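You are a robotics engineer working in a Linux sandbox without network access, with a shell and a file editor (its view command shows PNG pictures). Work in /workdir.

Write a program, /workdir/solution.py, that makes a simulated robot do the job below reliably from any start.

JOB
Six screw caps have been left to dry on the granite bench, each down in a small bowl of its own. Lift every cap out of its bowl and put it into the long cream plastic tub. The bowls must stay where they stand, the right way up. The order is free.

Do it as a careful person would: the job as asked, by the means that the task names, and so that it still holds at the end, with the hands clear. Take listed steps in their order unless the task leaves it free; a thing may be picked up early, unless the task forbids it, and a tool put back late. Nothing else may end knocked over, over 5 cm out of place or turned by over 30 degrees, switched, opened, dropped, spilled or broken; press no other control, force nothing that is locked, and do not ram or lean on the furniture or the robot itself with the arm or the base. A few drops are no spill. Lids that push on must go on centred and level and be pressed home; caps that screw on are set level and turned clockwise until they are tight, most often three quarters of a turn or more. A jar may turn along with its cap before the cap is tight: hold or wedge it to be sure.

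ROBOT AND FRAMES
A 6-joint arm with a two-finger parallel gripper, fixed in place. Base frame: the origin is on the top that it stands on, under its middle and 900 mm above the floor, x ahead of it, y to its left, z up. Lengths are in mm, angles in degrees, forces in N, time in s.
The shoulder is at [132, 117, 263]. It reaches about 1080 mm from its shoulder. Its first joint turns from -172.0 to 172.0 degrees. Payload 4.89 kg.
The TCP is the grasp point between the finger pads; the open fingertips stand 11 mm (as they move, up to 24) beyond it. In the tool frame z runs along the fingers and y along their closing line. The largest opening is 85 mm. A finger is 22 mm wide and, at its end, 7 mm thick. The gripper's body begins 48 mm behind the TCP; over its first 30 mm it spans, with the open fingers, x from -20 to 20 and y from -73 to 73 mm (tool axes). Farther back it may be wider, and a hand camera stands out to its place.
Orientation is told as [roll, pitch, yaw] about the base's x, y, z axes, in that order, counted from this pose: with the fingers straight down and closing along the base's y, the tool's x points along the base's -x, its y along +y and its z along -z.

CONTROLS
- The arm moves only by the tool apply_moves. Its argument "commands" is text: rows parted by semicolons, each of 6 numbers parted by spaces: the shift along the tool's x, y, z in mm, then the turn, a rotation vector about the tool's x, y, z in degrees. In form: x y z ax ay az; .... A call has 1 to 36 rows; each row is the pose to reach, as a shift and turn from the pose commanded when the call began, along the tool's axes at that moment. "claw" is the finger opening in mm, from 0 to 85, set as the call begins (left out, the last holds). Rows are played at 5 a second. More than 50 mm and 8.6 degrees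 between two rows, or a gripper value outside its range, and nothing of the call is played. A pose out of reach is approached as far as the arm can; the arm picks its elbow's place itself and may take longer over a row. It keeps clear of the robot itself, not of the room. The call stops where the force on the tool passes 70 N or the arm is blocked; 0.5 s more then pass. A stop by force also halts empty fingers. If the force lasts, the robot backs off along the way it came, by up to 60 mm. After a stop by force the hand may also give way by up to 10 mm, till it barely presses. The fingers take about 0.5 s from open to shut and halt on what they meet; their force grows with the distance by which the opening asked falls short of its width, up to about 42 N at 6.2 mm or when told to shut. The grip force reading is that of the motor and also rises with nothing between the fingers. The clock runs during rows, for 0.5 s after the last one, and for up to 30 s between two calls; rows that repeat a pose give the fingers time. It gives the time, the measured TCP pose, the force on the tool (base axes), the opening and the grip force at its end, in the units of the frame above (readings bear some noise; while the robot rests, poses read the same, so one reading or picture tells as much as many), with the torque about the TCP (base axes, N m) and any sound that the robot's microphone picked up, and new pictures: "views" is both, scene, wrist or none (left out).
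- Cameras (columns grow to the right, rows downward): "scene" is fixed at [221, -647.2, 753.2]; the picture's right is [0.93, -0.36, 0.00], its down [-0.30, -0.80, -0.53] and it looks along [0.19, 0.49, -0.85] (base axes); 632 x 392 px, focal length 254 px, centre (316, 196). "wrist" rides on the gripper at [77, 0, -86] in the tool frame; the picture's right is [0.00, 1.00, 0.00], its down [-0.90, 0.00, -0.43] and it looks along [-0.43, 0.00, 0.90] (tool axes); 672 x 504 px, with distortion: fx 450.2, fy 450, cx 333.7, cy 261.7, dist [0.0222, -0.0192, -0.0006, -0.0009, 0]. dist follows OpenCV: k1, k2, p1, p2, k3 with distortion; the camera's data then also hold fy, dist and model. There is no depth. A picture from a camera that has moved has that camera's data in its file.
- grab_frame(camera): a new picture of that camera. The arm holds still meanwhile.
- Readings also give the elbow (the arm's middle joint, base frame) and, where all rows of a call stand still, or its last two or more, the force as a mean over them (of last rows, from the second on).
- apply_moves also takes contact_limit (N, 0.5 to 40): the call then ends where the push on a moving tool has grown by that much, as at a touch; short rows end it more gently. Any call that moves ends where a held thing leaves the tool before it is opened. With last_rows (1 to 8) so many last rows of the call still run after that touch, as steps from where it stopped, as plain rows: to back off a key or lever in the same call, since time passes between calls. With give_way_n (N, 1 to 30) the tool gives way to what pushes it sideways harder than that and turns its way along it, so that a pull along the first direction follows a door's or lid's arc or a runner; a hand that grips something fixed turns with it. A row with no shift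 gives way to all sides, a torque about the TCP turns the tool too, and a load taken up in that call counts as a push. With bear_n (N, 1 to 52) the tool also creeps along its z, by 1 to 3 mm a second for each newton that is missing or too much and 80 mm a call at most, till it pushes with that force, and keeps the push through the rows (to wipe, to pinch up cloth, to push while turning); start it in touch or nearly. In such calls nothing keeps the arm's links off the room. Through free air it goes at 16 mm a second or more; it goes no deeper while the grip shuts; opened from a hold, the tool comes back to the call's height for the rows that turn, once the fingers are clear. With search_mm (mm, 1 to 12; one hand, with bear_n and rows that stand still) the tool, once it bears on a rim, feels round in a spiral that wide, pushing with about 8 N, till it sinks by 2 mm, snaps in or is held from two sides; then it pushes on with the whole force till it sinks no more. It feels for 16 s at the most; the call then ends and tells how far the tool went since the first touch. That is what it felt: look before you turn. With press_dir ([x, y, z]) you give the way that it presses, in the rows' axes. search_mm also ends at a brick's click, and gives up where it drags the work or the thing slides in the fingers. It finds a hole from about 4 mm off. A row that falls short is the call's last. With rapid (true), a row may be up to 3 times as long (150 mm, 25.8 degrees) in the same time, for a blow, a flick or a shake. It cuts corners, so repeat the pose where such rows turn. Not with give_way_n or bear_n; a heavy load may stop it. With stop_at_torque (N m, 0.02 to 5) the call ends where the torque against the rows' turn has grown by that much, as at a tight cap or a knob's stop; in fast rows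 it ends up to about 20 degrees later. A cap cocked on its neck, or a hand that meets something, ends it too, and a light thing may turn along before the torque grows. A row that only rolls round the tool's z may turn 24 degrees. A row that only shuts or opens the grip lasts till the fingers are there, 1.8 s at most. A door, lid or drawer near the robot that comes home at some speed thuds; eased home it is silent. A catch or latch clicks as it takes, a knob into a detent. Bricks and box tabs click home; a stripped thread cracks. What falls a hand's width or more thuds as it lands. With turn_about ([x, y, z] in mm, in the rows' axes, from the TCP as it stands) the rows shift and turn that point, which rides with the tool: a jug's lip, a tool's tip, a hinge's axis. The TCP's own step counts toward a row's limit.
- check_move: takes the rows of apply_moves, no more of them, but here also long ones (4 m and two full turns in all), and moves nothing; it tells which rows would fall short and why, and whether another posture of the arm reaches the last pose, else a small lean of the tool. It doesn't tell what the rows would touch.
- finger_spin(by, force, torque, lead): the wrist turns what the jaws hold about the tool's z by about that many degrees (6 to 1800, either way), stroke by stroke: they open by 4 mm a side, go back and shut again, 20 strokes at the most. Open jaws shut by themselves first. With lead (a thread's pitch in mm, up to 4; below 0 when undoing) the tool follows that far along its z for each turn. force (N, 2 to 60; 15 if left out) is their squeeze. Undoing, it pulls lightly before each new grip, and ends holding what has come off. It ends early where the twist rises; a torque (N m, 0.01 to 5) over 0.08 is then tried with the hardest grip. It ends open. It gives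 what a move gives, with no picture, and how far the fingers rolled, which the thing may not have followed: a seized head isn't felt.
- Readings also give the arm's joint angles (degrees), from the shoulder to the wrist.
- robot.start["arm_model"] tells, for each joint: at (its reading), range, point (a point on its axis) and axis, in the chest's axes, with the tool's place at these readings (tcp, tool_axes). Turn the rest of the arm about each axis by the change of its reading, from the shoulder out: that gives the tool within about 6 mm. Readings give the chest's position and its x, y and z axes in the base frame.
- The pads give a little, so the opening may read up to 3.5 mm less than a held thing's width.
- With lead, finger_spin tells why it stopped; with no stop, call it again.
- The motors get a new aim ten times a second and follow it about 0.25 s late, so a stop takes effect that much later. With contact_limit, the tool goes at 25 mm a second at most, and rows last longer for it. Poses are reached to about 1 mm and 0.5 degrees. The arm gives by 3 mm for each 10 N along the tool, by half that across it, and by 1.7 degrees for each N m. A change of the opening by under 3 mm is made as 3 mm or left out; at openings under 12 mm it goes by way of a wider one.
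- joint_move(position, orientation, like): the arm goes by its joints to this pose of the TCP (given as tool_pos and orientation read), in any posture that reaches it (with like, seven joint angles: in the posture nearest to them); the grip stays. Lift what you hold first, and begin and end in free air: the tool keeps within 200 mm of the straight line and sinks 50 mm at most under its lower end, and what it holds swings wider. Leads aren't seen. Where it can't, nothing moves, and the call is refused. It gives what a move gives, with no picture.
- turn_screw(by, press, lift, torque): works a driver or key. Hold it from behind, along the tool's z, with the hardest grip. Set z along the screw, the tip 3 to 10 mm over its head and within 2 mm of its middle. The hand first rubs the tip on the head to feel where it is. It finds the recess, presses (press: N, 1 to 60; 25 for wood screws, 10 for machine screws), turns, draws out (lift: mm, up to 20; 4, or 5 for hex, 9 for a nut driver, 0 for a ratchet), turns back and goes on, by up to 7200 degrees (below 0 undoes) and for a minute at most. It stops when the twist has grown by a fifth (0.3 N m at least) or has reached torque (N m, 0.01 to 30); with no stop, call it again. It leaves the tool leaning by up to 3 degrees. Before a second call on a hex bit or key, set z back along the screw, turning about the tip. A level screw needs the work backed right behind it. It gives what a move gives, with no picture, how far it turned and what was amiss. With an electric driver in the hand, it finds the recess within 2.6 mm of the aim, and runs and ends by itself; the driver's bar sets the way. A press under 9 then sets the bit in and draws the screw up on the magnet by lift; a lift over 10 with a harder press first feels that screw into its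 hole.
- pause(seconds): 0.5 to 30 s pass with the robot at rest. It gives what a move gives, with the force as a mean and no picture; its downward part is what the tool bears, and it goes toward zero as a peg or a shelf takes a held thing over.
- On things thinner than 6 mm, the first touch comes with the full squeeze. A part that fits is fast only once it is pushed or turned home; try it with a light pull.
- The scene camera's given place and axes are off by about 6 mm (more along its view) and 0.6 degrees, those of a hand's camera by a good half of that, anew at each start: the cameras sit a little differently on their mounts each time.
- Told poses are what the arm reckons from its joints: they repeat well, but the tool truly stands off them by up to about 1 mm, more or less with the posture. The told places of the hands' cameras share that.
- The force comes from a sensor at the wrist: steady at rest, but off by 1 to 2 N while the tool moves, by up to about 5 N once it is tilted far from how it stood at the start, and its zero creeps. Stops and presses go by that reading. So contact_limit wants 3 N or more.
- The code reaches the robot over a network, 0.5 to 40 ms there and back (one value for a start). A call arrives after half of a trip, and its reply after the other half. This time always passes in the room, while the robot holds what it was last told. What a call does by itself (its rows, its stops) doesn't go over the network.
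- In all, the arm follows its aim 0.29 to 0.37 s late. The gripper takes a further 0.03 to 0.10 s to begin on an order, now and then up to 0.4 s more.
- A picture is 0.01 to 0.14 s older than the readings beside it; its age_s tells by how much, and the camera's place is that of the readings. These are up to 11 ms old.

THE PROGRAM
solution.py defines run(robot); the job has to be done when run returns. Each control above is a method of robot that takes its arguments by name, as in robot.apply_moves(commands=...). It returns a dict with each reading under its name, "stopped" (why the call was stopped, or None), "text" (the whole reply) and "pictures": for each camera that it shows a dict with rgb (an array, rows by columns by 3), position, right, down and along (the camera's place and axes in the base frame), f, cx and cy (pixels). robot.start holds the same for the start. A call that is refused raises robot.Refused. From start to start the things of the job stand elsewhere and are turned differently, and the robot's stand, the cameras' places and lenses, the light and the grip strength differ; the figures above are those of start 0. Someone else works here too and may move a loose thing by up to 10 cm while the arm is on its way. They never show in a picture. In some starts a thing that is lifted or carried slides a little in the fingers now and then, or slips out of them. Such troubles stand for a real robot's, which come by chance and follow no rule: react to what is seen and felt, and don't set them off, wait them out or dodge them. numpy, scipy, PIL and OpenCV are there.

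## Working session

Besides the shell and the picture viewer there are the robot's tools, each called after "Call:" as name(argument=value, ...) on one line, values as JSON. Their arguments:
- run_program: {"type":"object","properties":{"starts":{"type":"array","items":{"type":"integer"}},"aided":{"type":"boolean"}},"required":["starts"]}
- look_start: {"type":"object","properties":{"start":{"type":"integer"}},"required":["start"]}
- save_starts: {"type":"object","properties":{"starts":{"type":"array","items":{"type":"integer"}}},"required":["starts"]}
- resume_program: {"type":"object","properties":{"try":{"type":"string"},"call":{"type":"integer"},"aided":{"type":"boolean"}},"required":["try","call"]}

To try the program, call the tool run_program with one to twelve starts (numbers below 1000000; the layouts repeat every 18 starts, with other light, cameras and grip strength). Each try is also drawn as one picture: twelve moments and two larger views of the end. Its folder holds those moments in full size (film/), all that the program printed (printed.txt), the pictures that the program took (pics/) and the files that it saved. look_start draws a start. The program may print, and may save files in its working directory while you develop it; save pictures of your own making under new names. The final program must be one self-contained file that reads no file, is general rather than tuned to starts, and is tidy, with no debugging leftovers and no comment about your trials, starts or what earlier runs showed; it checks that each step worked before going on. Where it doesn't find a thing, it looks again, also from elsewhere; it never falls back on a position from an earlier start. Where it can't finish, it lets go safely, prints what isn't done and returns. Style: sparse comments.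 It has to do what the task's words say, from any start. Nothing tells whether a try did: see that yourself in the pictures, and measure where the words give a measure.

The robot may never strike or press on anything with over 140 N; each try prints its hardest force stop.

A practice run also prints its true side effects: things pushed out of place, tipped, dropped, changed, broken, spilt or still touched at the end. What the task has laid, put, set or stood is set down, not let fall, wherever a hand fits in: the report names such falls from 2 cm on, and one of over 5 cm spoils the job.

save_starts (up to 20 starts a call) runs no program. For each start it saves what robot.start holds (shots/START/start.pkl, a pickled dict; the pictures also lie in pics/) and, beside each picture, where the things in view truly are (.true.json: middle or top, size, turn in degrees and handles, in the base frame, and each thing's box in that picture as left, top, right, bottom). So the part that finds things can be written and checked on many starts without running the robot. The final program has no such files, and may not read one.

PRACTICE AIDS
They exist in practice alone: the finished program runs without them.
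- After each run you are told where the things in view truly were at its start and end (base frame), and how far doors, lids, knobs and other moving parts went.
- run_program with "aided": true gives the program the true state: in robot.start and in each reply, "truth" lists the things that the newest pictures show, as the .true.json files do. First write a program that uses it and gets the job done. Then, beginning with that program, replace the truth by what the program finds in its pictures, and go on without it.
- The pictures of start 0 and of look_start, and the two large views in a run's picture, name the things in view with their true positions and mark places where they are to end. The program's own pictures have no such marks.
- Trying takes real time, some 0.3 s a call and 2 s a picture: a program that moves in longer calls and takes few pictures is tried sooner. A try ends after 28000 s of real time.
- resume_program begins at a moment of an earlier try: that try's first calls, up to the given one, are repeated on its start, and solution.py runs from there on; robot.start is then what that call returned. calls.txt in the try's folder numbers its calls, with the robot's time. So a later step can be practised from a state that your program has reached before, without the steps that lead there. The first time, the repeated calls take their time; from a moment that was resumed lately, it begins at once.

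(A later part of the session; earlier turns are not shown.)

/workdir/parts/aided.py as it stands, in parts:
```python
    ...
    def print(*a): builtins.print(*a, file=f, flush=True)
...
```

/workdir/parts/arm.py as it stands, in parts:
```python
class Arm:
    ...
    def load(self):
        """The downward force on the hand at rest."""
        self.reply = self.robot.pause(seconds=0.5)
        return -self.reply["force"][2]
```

View /workdir/runs/022_start1000/film.png

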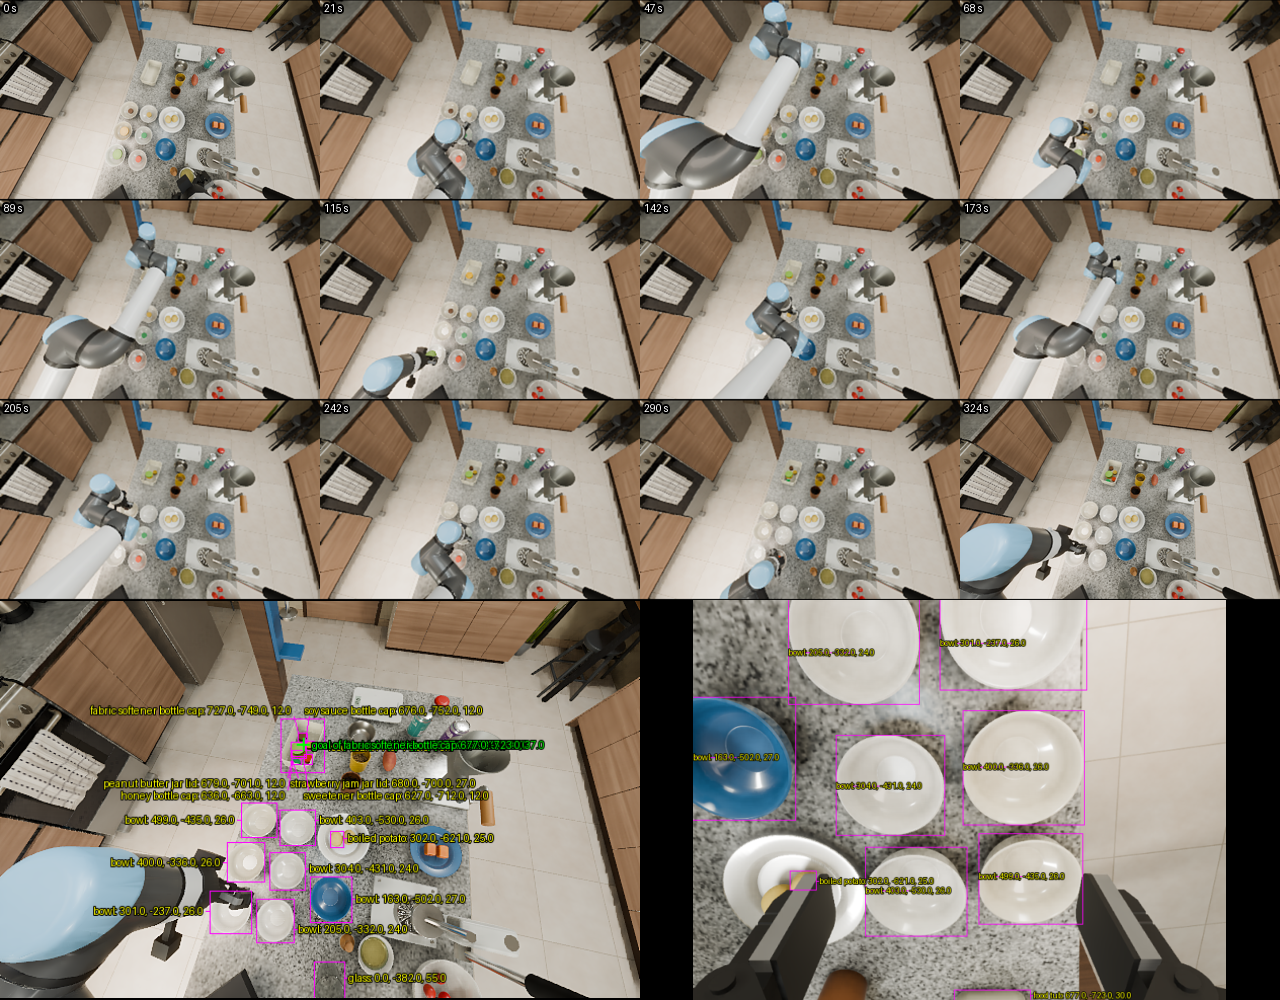

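Call:
run_program(starts=[1001,1002,1003,1004,1005,1006,1007,1008,1009])

```text
start 1001: the program ran to its end; ended at 296 s after 133 calls; force stops 0; side effects: none; picture: runs/023_start1001/film.png
truly, at the start (base frame, mm): strawberry jam jar lid middle [301.0, -237.0, 15.0], turned -45.0 degrees; food tub middle [643.0, -636.0, 30.0], turned 87.0 degrees; peanut butter jar lid middle [400.0, -336.0, 15.0], turned -45.0 degrees; sweetener bottle cap middle [205.0, -332.0, 15.0], turned -45.0 degrees; honey bottle cap middle [304.0, -431.0, 15.0], turned -45.0 degrees; soy sauce bottle cap middle [403.0, -530.0, 15.0], turned -45.0 degrees; fabric softener bottle cap middle [499.0, -435.0, 15.0], turned -45.0 degrees; boiled potato middle [302.0, -621.0, 25.0], turned -42.0 degrees; bowl middle [403.0, -530.0, 26.0], turned -45.0 degrees; bowl middle [304.0, -431.0, 24.0], turned -45.0 degrees; boiled potato middle [282.0, -661.0, 24.0], turned -47.0 degrees; saucer middle [290.0, -643.0, 11.0], turned -45.0 degrees; bowl middle [163.0, -502.0, 27.0], turned -45.0 degrees; bowl middle [205.0, -332.0, 24.0], turned -45.0 degrees; bowl middle [499.0, -435.0, 26.0], turned -45.0 degrees; bowl middle [400.0, -336.0, 26.0], turned -45.0 degrees
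truly, at the end (base frame, mm): strawberry jam jar lid middle [663.0, -662.0, 12.0], turned -18.0 degrees; food tub middle [644.0, -637.0, 30.0], turned 87.0 degrees; peanut butter jar lid middle [625.0, -612.0, 12.0], turned -18.0 degrees; sweetener bottle cap middle [647.0, -565.0, 12.0], turned -35.0 degrees; honey bottle cap middle [637.0, -707.0, 12.0], turned -77.0 degrees; soy sauce bottle cap middle [609.0, -671.0, 12.0], turned 7.0 degrees; fabric softener bottle cap middle [677.0, -600.0, 12.0], turned -3.0 degrees; bowl middle [400.0, -336.0, 26.0], turned -45.0 degrees; bowl middle [304.0, -431.0, 24.0], turned -45.0 degrees; bowl middle [301.0, -237.0, 26.0], turned -45.0 degrees; bowl middle [205.0, -332.0, 24.0], turned -45.0 degrees; bowl middle [499.0, -435.0, 26.0], turned -45.0 degrees; bowl middle [403.0, -530.0, 26.0], turned -45.0 degrees; bowl middle [163.0, -502.0, 27.0], turned -45.0 degrees; boiled potato middle [302.0, -621.0, 25.0], turned -42.0 degrees; glass middle [0.0, -382.0, 55.0], turned -45.0 degrees
All six caps are in the tub.

start 1002: the program ran to its end; ended at 307 s after 136 calls; force stops 0; side effects: none; picture: runs/023_start1002/film.png
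truly, at the start (base frame, mm): strawberry jam jar lid middle [301.0, -237.0, 15.0], turned -45.0 degrees; food tub middle [610.0, -725.0, 30.0], turned -52.0 degrees; peanut butter jar lid middle [400.0, -336.0, 15.0], turned -45.0 degrees; sweetener bottle cap middle [205.0, -332.0, 15.0], turned -45.0 degrees; honey bottle cap middle [304.0, -431.0, 15.0], turned -45.0 degrees; soy sauce bottle cap middle [403.0, -530.0, 15.0], turned -45.0 degrees; fabric softener bottle cap middle [499.0, -435.0, 15.0], turned -45.0 degrees; potato ricer lever middle [-36.0, -666.0, 395.0], turned to -0.0 degrees (shut 0.0, open 95.0); potato ricer ram middle [21.0, -658.0, 241.0], slid to -0.0 (shut 0.0, open 83.0); citrus press ram middle [-219.0, -389.0, 271.0], slid to -0.0 (shut 0.0, open 72.0); oiling dauber middle [36.0, -474.0, 33.0], turned -45.0 degrees; glass middle [0.0, -382.0, 55.0], turned -45.0 degrees; oil dish middle [-28.0, -523.0, 18.0], turned -45.0 degrees; bowl middle [163.0, -502.0, 27.0], turned -45.0 degrees; citrus press lever middle [-277.0, -397.0, 425.0], turned to -0.0 degrees (shut 0.0, open 95.0); strawberry middle [-180.0, -594.0, 20.0], turned 162.0 degrees
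truly, at the end (base frame, mm): strawberry jam jar lid middle [589.0, -729.0, 27.0], turned -128.0 degrees; food tub middle [609.0, -726.0, 30.0], turned -52.0 degrees; peanut butter jar lid middle [587.0, -729.0, 12.0], turned -128.0 degrees; sweetener bottle cap middle [610.0, -674.0, 12.0], turned -81.0 degrees; honey bottle cap middle [567.0, -677.0, 12.0], turned -33.0 degrees; soy sauce bottle cap middle [638.0, -718.0, 12.0], turned 34.0 degrees; fabric softener bottle cap middle [639.0, -764.0, 12.0], turned -53.0 degrees; bowl middle [400.0, -336.0, 26.0], turned -45.0 degrees; bowl middle [304.0, -431.0, 24.0], turned -45.0 degrees; bowl middle [301.0, -237.0, 26.0], turned -45.0 degrees; bowl middle [205.0, -332.0, 24.0], turned -45.0 degrees; bowl middle [499.0, -435.0, 26.0], turned -45.0 degrees; bowl middle [403.0, -530.0, 26.0], turned -45.0 degrees; bowl middle [163.0, -502.0, 27.0], turned -45.0 degrees; boiled potato middle [302.0, -621.0, 25.0], turned -42.0 degrees; glass middle [0.0, -382.0, 55.0], turned -45.0 degrees
truly, parts that move: potato ricer lever turns from 0 (shut) to 95 (open) degrees: -0 at the start, -0 to -0 on the way, -0 at the end; potato ricer ram slides from 0 (shut) to 83 (open) mm: -0 at the start, -0 to -0 on the way, -0 at the end; citrus press ram slides from 0 (shut) to 72 (open) mm: -0 at the start, -0 to -0 on the way, -0 at the end; citrus press lever turns from 0 (shut) to 95 (open) degrees: -0 at the start, -0 to -0 on the way, -0 at the end; kitchen scale tare button slides from 0 (shut) to 2 (open) mm: -0 at the start, -0 to -0 on the way, -0 at the end
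All six caps are in the tub.

start 1003: the program ran to its end; ended at 316 s after 138 calls; force stops 0; side effects: none; picture: runs/023_start1003/film.png
truly, at the start (base frame, mm): strawberry jam jar lid middle [301.0, -237.0, 15.0], turned -45.0 degrees; food tub middle [589.0, -722.0, 30.0], turned 139.0 degrees; peanut butter jar lid middle [400.0, -336.0, 15.0], turned -45.0 degrees; sweetener bottle cap middle [205.0, -332.0, 15.0], turned -45.0 degrees; honey bottle cap middle [304.0, -431.0, 15.0], turned -45.0 degrees; soy sauce bottle cap middle [403.0, -530.0, 15.0], turned -45.0 degrees; fabric softener bottle cap middle [499.0, -435.0, 15.0], turned -45.0 degrees; potato ricer lever middle [-36.0, -666.0, 395.0], turned to -0.0 degrees (shut 0.0, open 95.0); potato ricer ram middle [21.0, -658.0, 241.0], slid to -0.0 (shut 0.0, open 83.0); citrus press ram middle [-219.0, -389.0, 271.0], slid to -0.0 (shut 0.0, open 72.0); oiling dauber middle [35.0, -474.0, 33.0], turned -45.0 degrees; bowl middle [163.0, -502.0, 27.0], turned -45.0 degrees; oil dish middle [-28.0, -523.0, 18.0], turned -45.0 degrees; glass middle [0.0, -382.0, 55.0], turned -45.0 degrees; mill crank middle [152.0, -930.0, 254.0], turned to -0.0 degrees (shut 0.0, open 360.0); bowl middle [-191.0, -615.0, 37.0], turned -45.0 degrees
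truly, at the end (base frame, mm): strawberry jam jar lid middle [586.0, -690.0, 12.0], turned 18.0 degrees; food tub middle [589.0, -722.0, 30.0], turned 139.0 degrees; peanut butter jar lid middle [598.0, -761.0, 12.0], turned -117.0 degrees; sweetener bottle cap middle [650.0, -764.0, 12.0], turned -148.0 degrees; honey bottle cap middle [544.0, -726.0, 12.0], turned -116.0 degrees; soy sauce bottle cap middle [536.0, -675.0, 12.0], turned -33.0 degrees; fabric softener bottle cap middle [631.0, -716.0, 12.0], turned -132.0 degrees; bowl middle [400.0, -336.0, 26.0], turned -45.0 degrees; bowl middle [304.0, -431.0, 24.0], turned -45.0 degrees; bowl middle [301.0, -237.0, 26.0], turned -45.0 degrees; bowl middle [205.0, -332.0, 24.0], turned -45.0 degrees; bowl middle [499.0, -435.0, 26.0], turned -45.0 degrees; bowl middle [403.0, -530.0, 26.0], turned -45.0 degrees; bowl middle [163.0, -502.0, 27.0], turned -45.0 degrees; boiled potato middle [302.0, -621.0, 25.0], turned -42.0 degrees; glass middle [0.0, -382.0, 55.0], turned -45.0 degrees
truly, parts that move: potato ricer lever turns from 0 (shut) to 95 (open) degrees: -0 at the start, -0 to -0 on the way, -0 at the end; potato ricer ram slides from 0 (shut) to 83 (open) mm: -0 at the start, -0 to -0 on the way, -0 at the end; citrus press ram slides from 0 (shut) to 72 (open) mm: -0 at the start, -0 to -0 on the way, -0 at the end; mill crank turns from 0 (shut) to 360 (open) degrees: -0 at the start, -0 to -0 on the way, -0 at the end; kitchen scale tare button slides from 0 (shut) to 2 (open) mm: -0 at the start, -0 to -0 on the way, -0 at the end
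All six caps are in the tub.

start 1004: the program ran to its end; ended at 312 s after 135 calls; force stops 0; side effects: none; picture: runs/023_start1004/film.png
truly, at the start (base frame, mm): strawberry jam jar lid middle [301.0, -237.0, 15.0], turned -45.0 degrees; food tub middle [597.0, -717.0, 30.0], turned 48.0 degrees; peanut butter jar lid middle [400.0, -336.0, 15.0], turned -45.0 degrees; sweetener bottle cap middle [205.0, -332.0, 15.0], turned -45.0 degrees; honey bottle cap middle [304.0, -431.0, 15.0], turned -45.0 degrees; soy sauce bottle cap middle [403.0, -530.0, 15.0], turned -45.0 degrees; fabric softener bottle cap middle [499.0, -435.0, 15.0], turned -45.0 degrees; potato ricer ram middle [21.0, -658.0, 241.0], slid to -0.0 (shut 0.0, open 83.0); potato ricer lever middle [-36.0, -666.0, 395.0], turned to -0.0 degrees (shut 0.0, open 95.0); mill crank middle [153.0, -930.0, 254.0], turned to -0.0 degrees (shut 0.0, open 360.0); bowl middle [163.0, -502.0, 27.0], turned -45.0 degrees; oiling dauber middle [36.0, -474.0, 33.0], turned -45.0 degrees; oil dish middle [-28.0, -523.0, 18.0], turned -45.0 degrees; boiled potato middle [282.0, -661.0, 24.0], turned -47.0 degrees; boiled potato middle [302.0, -621.0, 25.0], turned -42.0 degrees; saucer middle [290.0, -643.0, 11.0], turned -45.0 degrees
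truly, at the end (base frame, mm): strawberry jam jar lid middle [567.0, -721.0, 12.0], turned -28.0 degrees; food tub middle [597.0, -717.0, 30.0], turned 48.0 degrees; peanut butter jar lid middle [629.0, -714.0, 12.0], turned -57.0 degrees; sweetener bottle cap middle [548.0, -771.0, 12.0], turned -74.0 degrees; honey bottle cap middle [599.0, -666.0, 12.0], turned -23.0 degrees; soy sauce bottle cap middle [645.0, -664.0, 12.0], turned -121.0 degrees; fabric softener bottle cap middle [593.0, -768.0, 12.0], turned -43.0 degrees; bowl middle [400.0, -336.0, 26.0], turned -45.0 degrees; bowl middle [304.0, -431.0, 24.0], turned -45.0 degrees; bowl middle [301.0, -237.0, 26.0], turned -45.0 degrees; bowl middle [205.0, -332.0, 24.0], turned -45.0 degrees; bowl middle [499.0, -435.0, 26.0], turned -45.0 degrees; bowl middle [403.0, -530.0, 26.0], turned -45.0 degrees; bowl middle [163.0, -502.0, 27.0], turned -45.0 degrees; boiled potato middle [302.0, -621.0, 25.0], turned -42.0 degrees; glass middle [0.0, -382.0, 55.0], turned -45.0 degrees
truly, parts that move: potato ricer ram slides from 0 (shut) to 83 (open) mm: -0 at the start, -0 to -0 on the way, -0 at the end; potato ricer lever turns from 0 (shut) to 95 (open) degrees: -0 at the start, -0 to -0 on the way, -0 at the end; mill crank turns from 0 (shut) to 360 (open) degrees: -0 at the start, -0 to -0 on the way, -0 at the end
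All six caps are in the tub.

start 1005: the program ran to its end; ended at 314 s after 143 calls; force stops 0; side effects: none; picture: runs/023_start1005/film.png
truly, at the start (base frame, mm): strawberry jam jar lid middle [301.0, -237.0, 15.0], turned -45.0 degrees; food tub middle [655.0, -757.0, 30.0], turned -82.0 degrees; peanut butter jar lid middle [400.0, -336.0, 15.0], turned -45.0 degrees; sweetener bottle cap middle [205.0, -332.0, 15.0], turned -45.0 degrees; honey bottle cap middle [304.0, -431.0, 15.0], turned -45.0 degrees; soy sauce bottle cap middle [403.0, -530.0, 15.0], turned -45.0 degrees; fabric softener bottle cap middle [499.0, -435.0, 15.0], turned -45.0 degrees; bowl middle [301.0, -237.0, 26.0], turned -45.0 degrees; bowl middle [400.0, -336.0, 26.0], turned -45.0 degrees
truly, at the end (base frame, mm): strawberry jam jar lid middle [669.0, -727.0, 27.0], turned -23.0 degrees; food tub middle [654.0, -757.0, 30.0], turned -82.0 degrees; peanut butter jar lid middle [670.0, -726.0, 12.0], turned -23.0 degrees; sweetener bottle cap middle [659.0, -789.0, 12.0], turned 159.0 degrees; honey bottle cap middle [688.0, -818.0, 12.0], turned 157.0 degrees; soy sauce bottle cap middle [616.0, -726.0, 12.0], turned 20.0 degrees; fabric softener bottle cap middle [641.0, -685.0, 12.0], turned -82.0 degrees; bowl middle [400.0, -336.0, 26.0], turned -45.0 degrees; bowl middle [304.0, -431.0, 24.0], turned -45.0 degrees; bowl middle [301.0, -237.0, 26.0], turned -45.0 degrees; bowl middle [205.0, -332.0, 24.0], turned -45.0 degrees; bowl middle [499.0, -435.0, 26.0], turned -45.0 degrees; bowl middle [403.0, -530.0, 26.0], turned -45.0 degrees; bowl middle [163.0, -502.0, 27.0], turned -45.0 degrees; boiled potato middle [302.0, -621.0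, 25.0], turned -42.0 degrees; saucer middle [290.0, -643.0, 11.0], turned -45.0 degrees
truly, parts that move: kitchen scale tare button slides from 0 (shut) to 2 (open) mm: -0 at the start, -0 to -0 on the way, -0 at the end
All six caps are in the tub.

start 1006: the program ran to its end; ended at 298 s after 135 calls; force stops 0; side effects: none; picture: runs/023_start1006/film.png
truly, at the start (base frame, mm): strawberry jam jar lid middle [301.0, -237.0, 15.0], turned -45.0 degrees; food tub middle [615.0, -614.0, 30.0], turned 140.0 degrees; peanut butter jar lid middle [400.0, -336.0, 15.0], turned -45.0 degrees; sweetener bottle cap middle [205.0, -332.0, 15.0], turned -45.0 degrees; honey bottle cap middle [304.0, -431.0, 15.0], turned -45.0 degrees; soy sauce bottle cap middle [403.0, -530.0, 15.0], turned -45.0 degrees; fabric softener bottle cap middle [499.0, -435.0, 15.0], turned -45.0 degrees; potato ricer lever middle [-36.0, -666.0, 395.0], turned to -0.0 degrees (shut 0.0, open 95.0); potato ricer ram middle [21.0, -658.0, 241.0], slid to -0.0 (shut 0.0, open 83.0); citrus press ram middle [-219.0, -389.0, 271.0], slid to -0.0 (shut 0.0, open 72.0); oil dish middle [-28.0, -523.0, 18.0], turned -45.0 degrees; oiling dauber middle [36.0, -474.0, 33.0], turned -45.0 degrees; glass middle [0.0, -382.0, 55.0], turned -45.0 degrees; bowl middle [163.0, -502.0, 27.0], turned -45.0 degrees; bowl middle [-191.0, -615.0, 37.0], turned -45.0 degrees; strawberry middle [-180.0, -594.0, 20.0], turned 162.0 degrees
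truly, at the end (base frame, mm): strawberry jam jar lid middle [585.0, -614.0, 12.0], turned 34.0 degrees; food tub middle [616.0, -614.0, 30.0], turned 140.0 degrees; peanut butter jar lid middle [648.0, -614.0, 12.0], turned -116.0 degrees; sweetener bottle cap middle [670.0, -659.0, 12.0], turned 21.0 degrees; honey bottle cap middle [607.0, -564.0, 12.0], turned -115.0 degrees; soy sauce bottle cap middle [561.0, -567.0, 12.0], turned -28.0 degrees; fabric softener bottle cap middle [625.0, -662.0, 12.0], turned -130.0 degrees; bowl middle [400.0, -336.0, 26.0], turned -45.0 degrees; bowl middle [304.0, -431.0, 24.0], turned -45.0 degrees; bowl middle [301.0, -237.0, 26.0], turned -45.0 degrees; bowl middle [205.0, -332.0, 24.0], turned -45.0 degrees; bowl middle [499.0, -435.0, 26.0], turned -45.0 degrees; bowl middle [403.0, -530.0, 26.0], turned -45.0 degrees; bowl middle [163.0, -502.0, 27.0], turned -45.0 degrees; boiled potato middle [302.0, -621.0, 25.0], turned -42.0 degrees; glass middle [0.0, -382.0, 55.0], turned -45.0 degrees
truly, parts that move: potato ricer lever turns from 0 (shut) to 95 (open) degrees: -0 at the start, -0 to -0 on the way, -0 at the end; potato ricer ram slides from 0 (shut) to 83 (open) mm: -0 at the start, -0 to -0 on the way, -0 at the end; citrus press ram slides from 0 (shut) to 72 (open) mm: -0 at the start, -0 to -0 on the way, -0 at the end; kitchen scale tare button slides from 0 (shut) to 2 (open) mm: -0 at the start, -0 to -0 on the way, -0 at the end
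All six caps are in the tub.

start 1007: the program ran to its end; ended at 311 s after 135 calls; force stops 0; side effects: none; picture: runs/023_start1007/film.png
truly, at the start (base frame, mm): strawberry jam jar lid middle [265.0, -202.0, 15.0], turned -45.0 degrees; food tub middle [581.0, -658.0, 30.0], turned -74.0 degrees; peanut butter jar lid middle [364.0, -301.0, 15.0], turned -45.0 degrees; sweetener bottle cap middle [170.0, -297.0, 15.0], turned -45.0 degrees; honey bottle cap middle [269.0, -396.0, 15.0], turned -45.0 degrees; soy sauce bottle cap middle [368.0, -495.0, 15.0], turned -45.0 degrees; fabric softener bottle cap middle [463.0, -400.0, 15.0], turned -45.0 degrees; mill crank middle [117.0, -895.0, 254.0], turned to -0.0 degrees (shut 0.0, open 360.0); boiled potato middle [247.0, -626.0, 24.0], turned -47.0 degrees; boiled potato middle [266.0, -586.0, 25.0], turned -42.0 degrees; saucer middle [255.0, -608.0, 11.0], turned -45.0 degrees; bowl middle [127.0, -467.0, 27.0], turned -45.0 degrees; papaya piece middle [64.0, -827.0, 19.0], turned -45.0 degrees; oiling dauber middle [0.0, -438.0, 33.0], turned -45.0 degrees; bowl middle [368.0, -495.0, 26.0], turned -45.0 degrees; saucer middle [49.0, -841.0, 11.0], turned -45.0 degrees
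truly, at the end (base frame, mm): strawberry jam jar lid middle [608.0, -676.0, 12.0], turned 29.0 degrees; food tub middle [581.0, -659.0, 30.0], turned -74.0 degrees; peanut butter jar lid middle [555.0, -641.0, 12.0], turned 0.0 degrees; honey bottle cap middle [560.0, -590.0, 12.0], turned -57.0 degrees; soy sauce bottle cap middle [601.0, -614.0, 12.0], turned 29.0 degrees; fabric softener bottle cap middle [563.0, -702.0, 12.0], turned 16.0 degrees; bowl middle [364.0, -301.0, 26.0], turned -45.0 degrees; bowl middle [269.0, -396.0, 24.0], turned -45.0 degrees; bowl middle [265.0, -202.0, 26.0], turned -47.0 degrees; bowl middle [170.0, -297.0, 24.0], turned -45.0 degrees; bowl middle [463.0, -400.0, 26.0], turned -45.0 degrees; bowl middle [368.0, -495.0, 26.0], turned -45.0 degrees; bowl middle [127.0, -467.0, 27.0], turned -45.0 degrees; boiled potato middle [266.0, -586.0, 25.0], turned -42.0 degrees; glass middle [-35.0, -346.0, 55.0], turned -45.0 degrees; oiling dauber middle [0.0, -438.0, 33.0], turned -45.0 degrees
truly, parts that move: mill crank turns from 0 (shut) to 360 (open) degrees: -0 at the start, -0 to -0 on the way, -0 at the end
All six caps are in the tub.

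start 1008: the program ran to its end; ended at 319 s after 140 calls; force stops 0; side effects: none; picture: runs/023_start1008/film.png
truly, at the start (base frame, mm): strawberry jam jar lid middle [265.0, -202.0, 15.0], turned -45.0 degrees; food tub middle [680.0, -704.0, 30.0], turned 100.0 degrees; peanut butter jar lid middle [364.0, -301.0, 15.0], turned -45.0 degrees; sweetener bottle cap middle [170.0, -297.0, 15.0], turned -45.0 degrees; honey bottle cap middle [269.0, -396.0, 15.0], turned -45.0 degrees; soy sauce bottle cap middle [368.0, -495.0, 15.0], turned -45.0 degrees; fabric softener bottle cap middle [463.0, -400.0, 15.0], turned -45.0 degrees; bowl middle [368.0, -495.0, 26.0], turned -45.0 degrees; bowl middle [269.0, -396.0, 24.0], turned -45.0 degrees; bowl middle [364.0, -301.0, 26.0], turned -45.0 degrees; bowl middle [463.0, -400.0, 26.0], turned -45.0 degrees; boiled potato middle [266.0, -586.0, 25.0], turned -42.0 degrees; bowl middle [170.0, -297.0, 24.0], turned -45.0 degrees; bowl middle [265.0, -202.0, 26.0], turned -45.0 degrees; bowl middle [127.0, -467.0, 27.0], turned -45.0 degrees; saucer middle [255.0, -608.0, 11.0], turned -45.0 degrees
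truly, at the end (base frame, mm): strawberry jam jar lid middle [657.0, -689.0, 27.0], turned 15.0 degrees; food tub middle [680.0, -704.0, 30.0], turned 100.0 degrees; sweetener bottle cap middle [668.0, -633.0, 12.0], turned -1.0 degrees; honey bottle cap middle [705.0, -663.0, 12.0], turned 34.0 degrees; soy sauce bottle cap middle [690.0, -769.0, 12.0], turned 112.0 degrees; fabric softener bottle cap middle [702.0, -717.0, 12.0], turned 175.0 degrees; bowl middle [364.0, -301.0, 26.0], turned -45.0 degrees; bowl middle [269.0, -396.0, 24.0], turned -45.0 degrees; bowl middle [265.0, -202.0, 26.0], turned -45.0 degrees; bowl middle [170.0, -297.0, 24.0], turned -45.0 degrees; bowl middle [463.0, -400.0, 26.0], turned -45.0 degrees; bowl middle [368.0, -495.0, 26.0], turned -45.0 degrees; bowl middle [127.0, -467.0, 27.0], turned -45.0 degrees; boiled potato middle [266.0, -586.0, 25.0], turned -42.0 degrees; glass middle [-35.0, -346.0, 55.0], turned -45.0 degrees; saucer middle [255.0, -608.0, 11.0], turned -45.0 degrees
truly, parts that move: kitchen scale tare button slides from 0 (shut) to 2 (open) mm: -0 at the start, -0 to -0 on the way, -0 at the end; can crusher ram slides from 0 (shut) to 105 (open) mm: -0 at the start, -0 to -0 on the way, -0 at the end
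All six caps are in the tub.

start 1009: the program ran to its end; ended at 292 s after 131 calls; force stops 0; side effects: none; picture: runs/023_start1009/film.png
truly, at the start (base frame, mm): strawberry jam jar lid middle [380.0, 45.0, 15.0], turned 0.0 degrees; food tub middle [847.0, -80.0, 30.0], turned 3.0 degrees; peanut butter jar lid middle [520.0, 45.0, 15.0], turned 0.0 degrees; sweetener bottle cap middle [380.0, -90.0, 15.0], turned 0.0 degrees; honey bottle cap middle [520.0, -90.0, 15.0], turned 0.0 degrees; soy sauce bottle cap middle [660.0, -90.0, 15.0], turned 0.0 degrees; fabric softener bottle cap middle [660.0, 45.0, 15.0], turned 0.0 degrees; bowl middle [380.0, 45.0, 26.0], turned 0.0 degrees; bowl middle [520.0, 45.0, 26.0], turned 0.0 degrees; bowl middle [380.0, -90.0, 24.0], turned 0.0 degrees; bowl middle [660.0, 45.0, 26.0], turned 0.0 degrees; bowl middle [520.0, -90.0, 24.0], turned 0.0 degrees; bowl middle [660.0, -90.0, 26.0], turned 0.0 degrees
truly, at the end (base frame, mm): strawberry jam jar lid middle [872.0, -98.0, 12.0], turned -80.0 degrees; food tub middle [847.0, -80.0, 30.0], turned 3.0 degrees; peanut butter jar lid middle [822.0, -61.0, 12.0], turned 72.0 degrees; sweetener bottle cap middle [919.0, -76.0, 12.0], turned 19.0 degrees; honey bottle cap middle [775.0, -83.0, 12.0], turned 14.0 degrees; soy sauce bottle cap middle [882.0, -45.0, 12.0], turned -79.0 degrees; fabric softener bottle cap middle [812.0, -113.0, 12.0], turned -91.0 degrees; bowl middle [520.0, 45.0, 26.0], turned 0.0 degrees; bowl middle [520.0, -90.0, 24.0], turned 0.0 degrees; bowl middle [380.0, 45.0, 26.0], turned 0.0 degrees; bowl middle [380.0, -90.0, 24.0], turned 0.0 degrees; bowl middle [660.0, 45.0, 26.0], turned 0.0 degrees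; bowl middle [660.0, -90.0, 26.0], turned 0.0 degrees; bowl middle [470.0, -240.0, 27.0], turned 0.0 degrees; boiled potato middle [653.0, -226.0, 25.0], turned 3.0 degrees; glass middle [270.0, -270.0, 55.0], turned 0.0 degrees
All six caps are in the tub.
```

```bash
cd /workdir && cat > t_last.py <<'EOF'
import sys,glob,json,cv2,numpy as np
tiles=[]
for run in sys.argv[2:]:
    fs=sorted(glob.glob(run+'/pics/*_wrist.png'))
    im=cv2.imread(fs[-2]); im=cv2.resize(im[0:400,70:602],(400,300),interpolation=cv2.INTER_AREA)
    cv2.putText(im,run.split('start')[1],(5,22),0,0.8,(0,0,255),2); tiles.append(im)
while len(tiles)%4: tiles.append(np.zeros_like(tiles[0]))
cv2.imwrite(sys.argv[1],np.vstack([np.hstack(tiles[i:i+4]) for i in range(0,len(tiles),4)]))
EOF
python3 t_last.py v/last1.png runs/022_* runs/023_*; cat runs/022_*/printed.txt runs/023_*/printed.txt | sort | uniq -c
```

```text
     10 All six caps are in the tub.
```

View /workdir/v/last1.png

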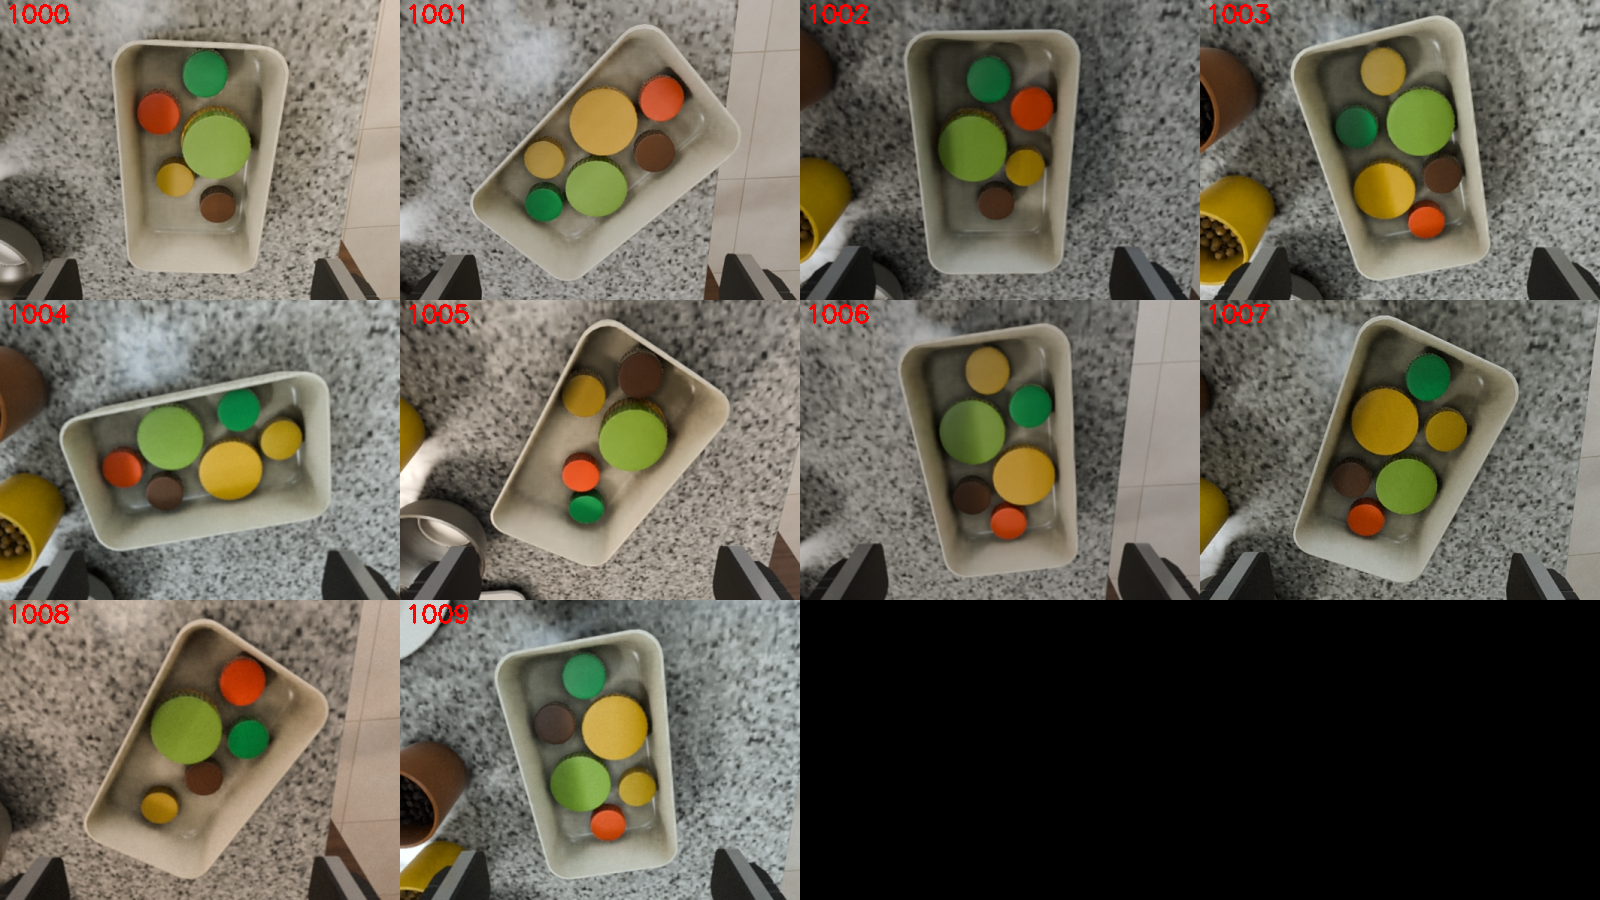

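```bash
cd /workdir && python3 - <<'EOF'
import glob,json,cv2,numpy as np
fs=sorted(glob.glob('runs/023_start1008/pics/*_wrist.png'))
sel=[f for f in fs if json.load(open(f[:-3]+'json'))['position'][2]>280 and np.hypot(*json.load(open(f[:-3]+'json'))['position'][:2])>750]
print(len(sel))
t=[cv2.resize(cv2.imread(f)[0:400,70:602],(266,200),interpolation=cv2.INTER_AREA) for f in sel[-6:]]
cv2.imwrite('v/s1008.png',np.hstack(t))
EOF
```

```text
7
```

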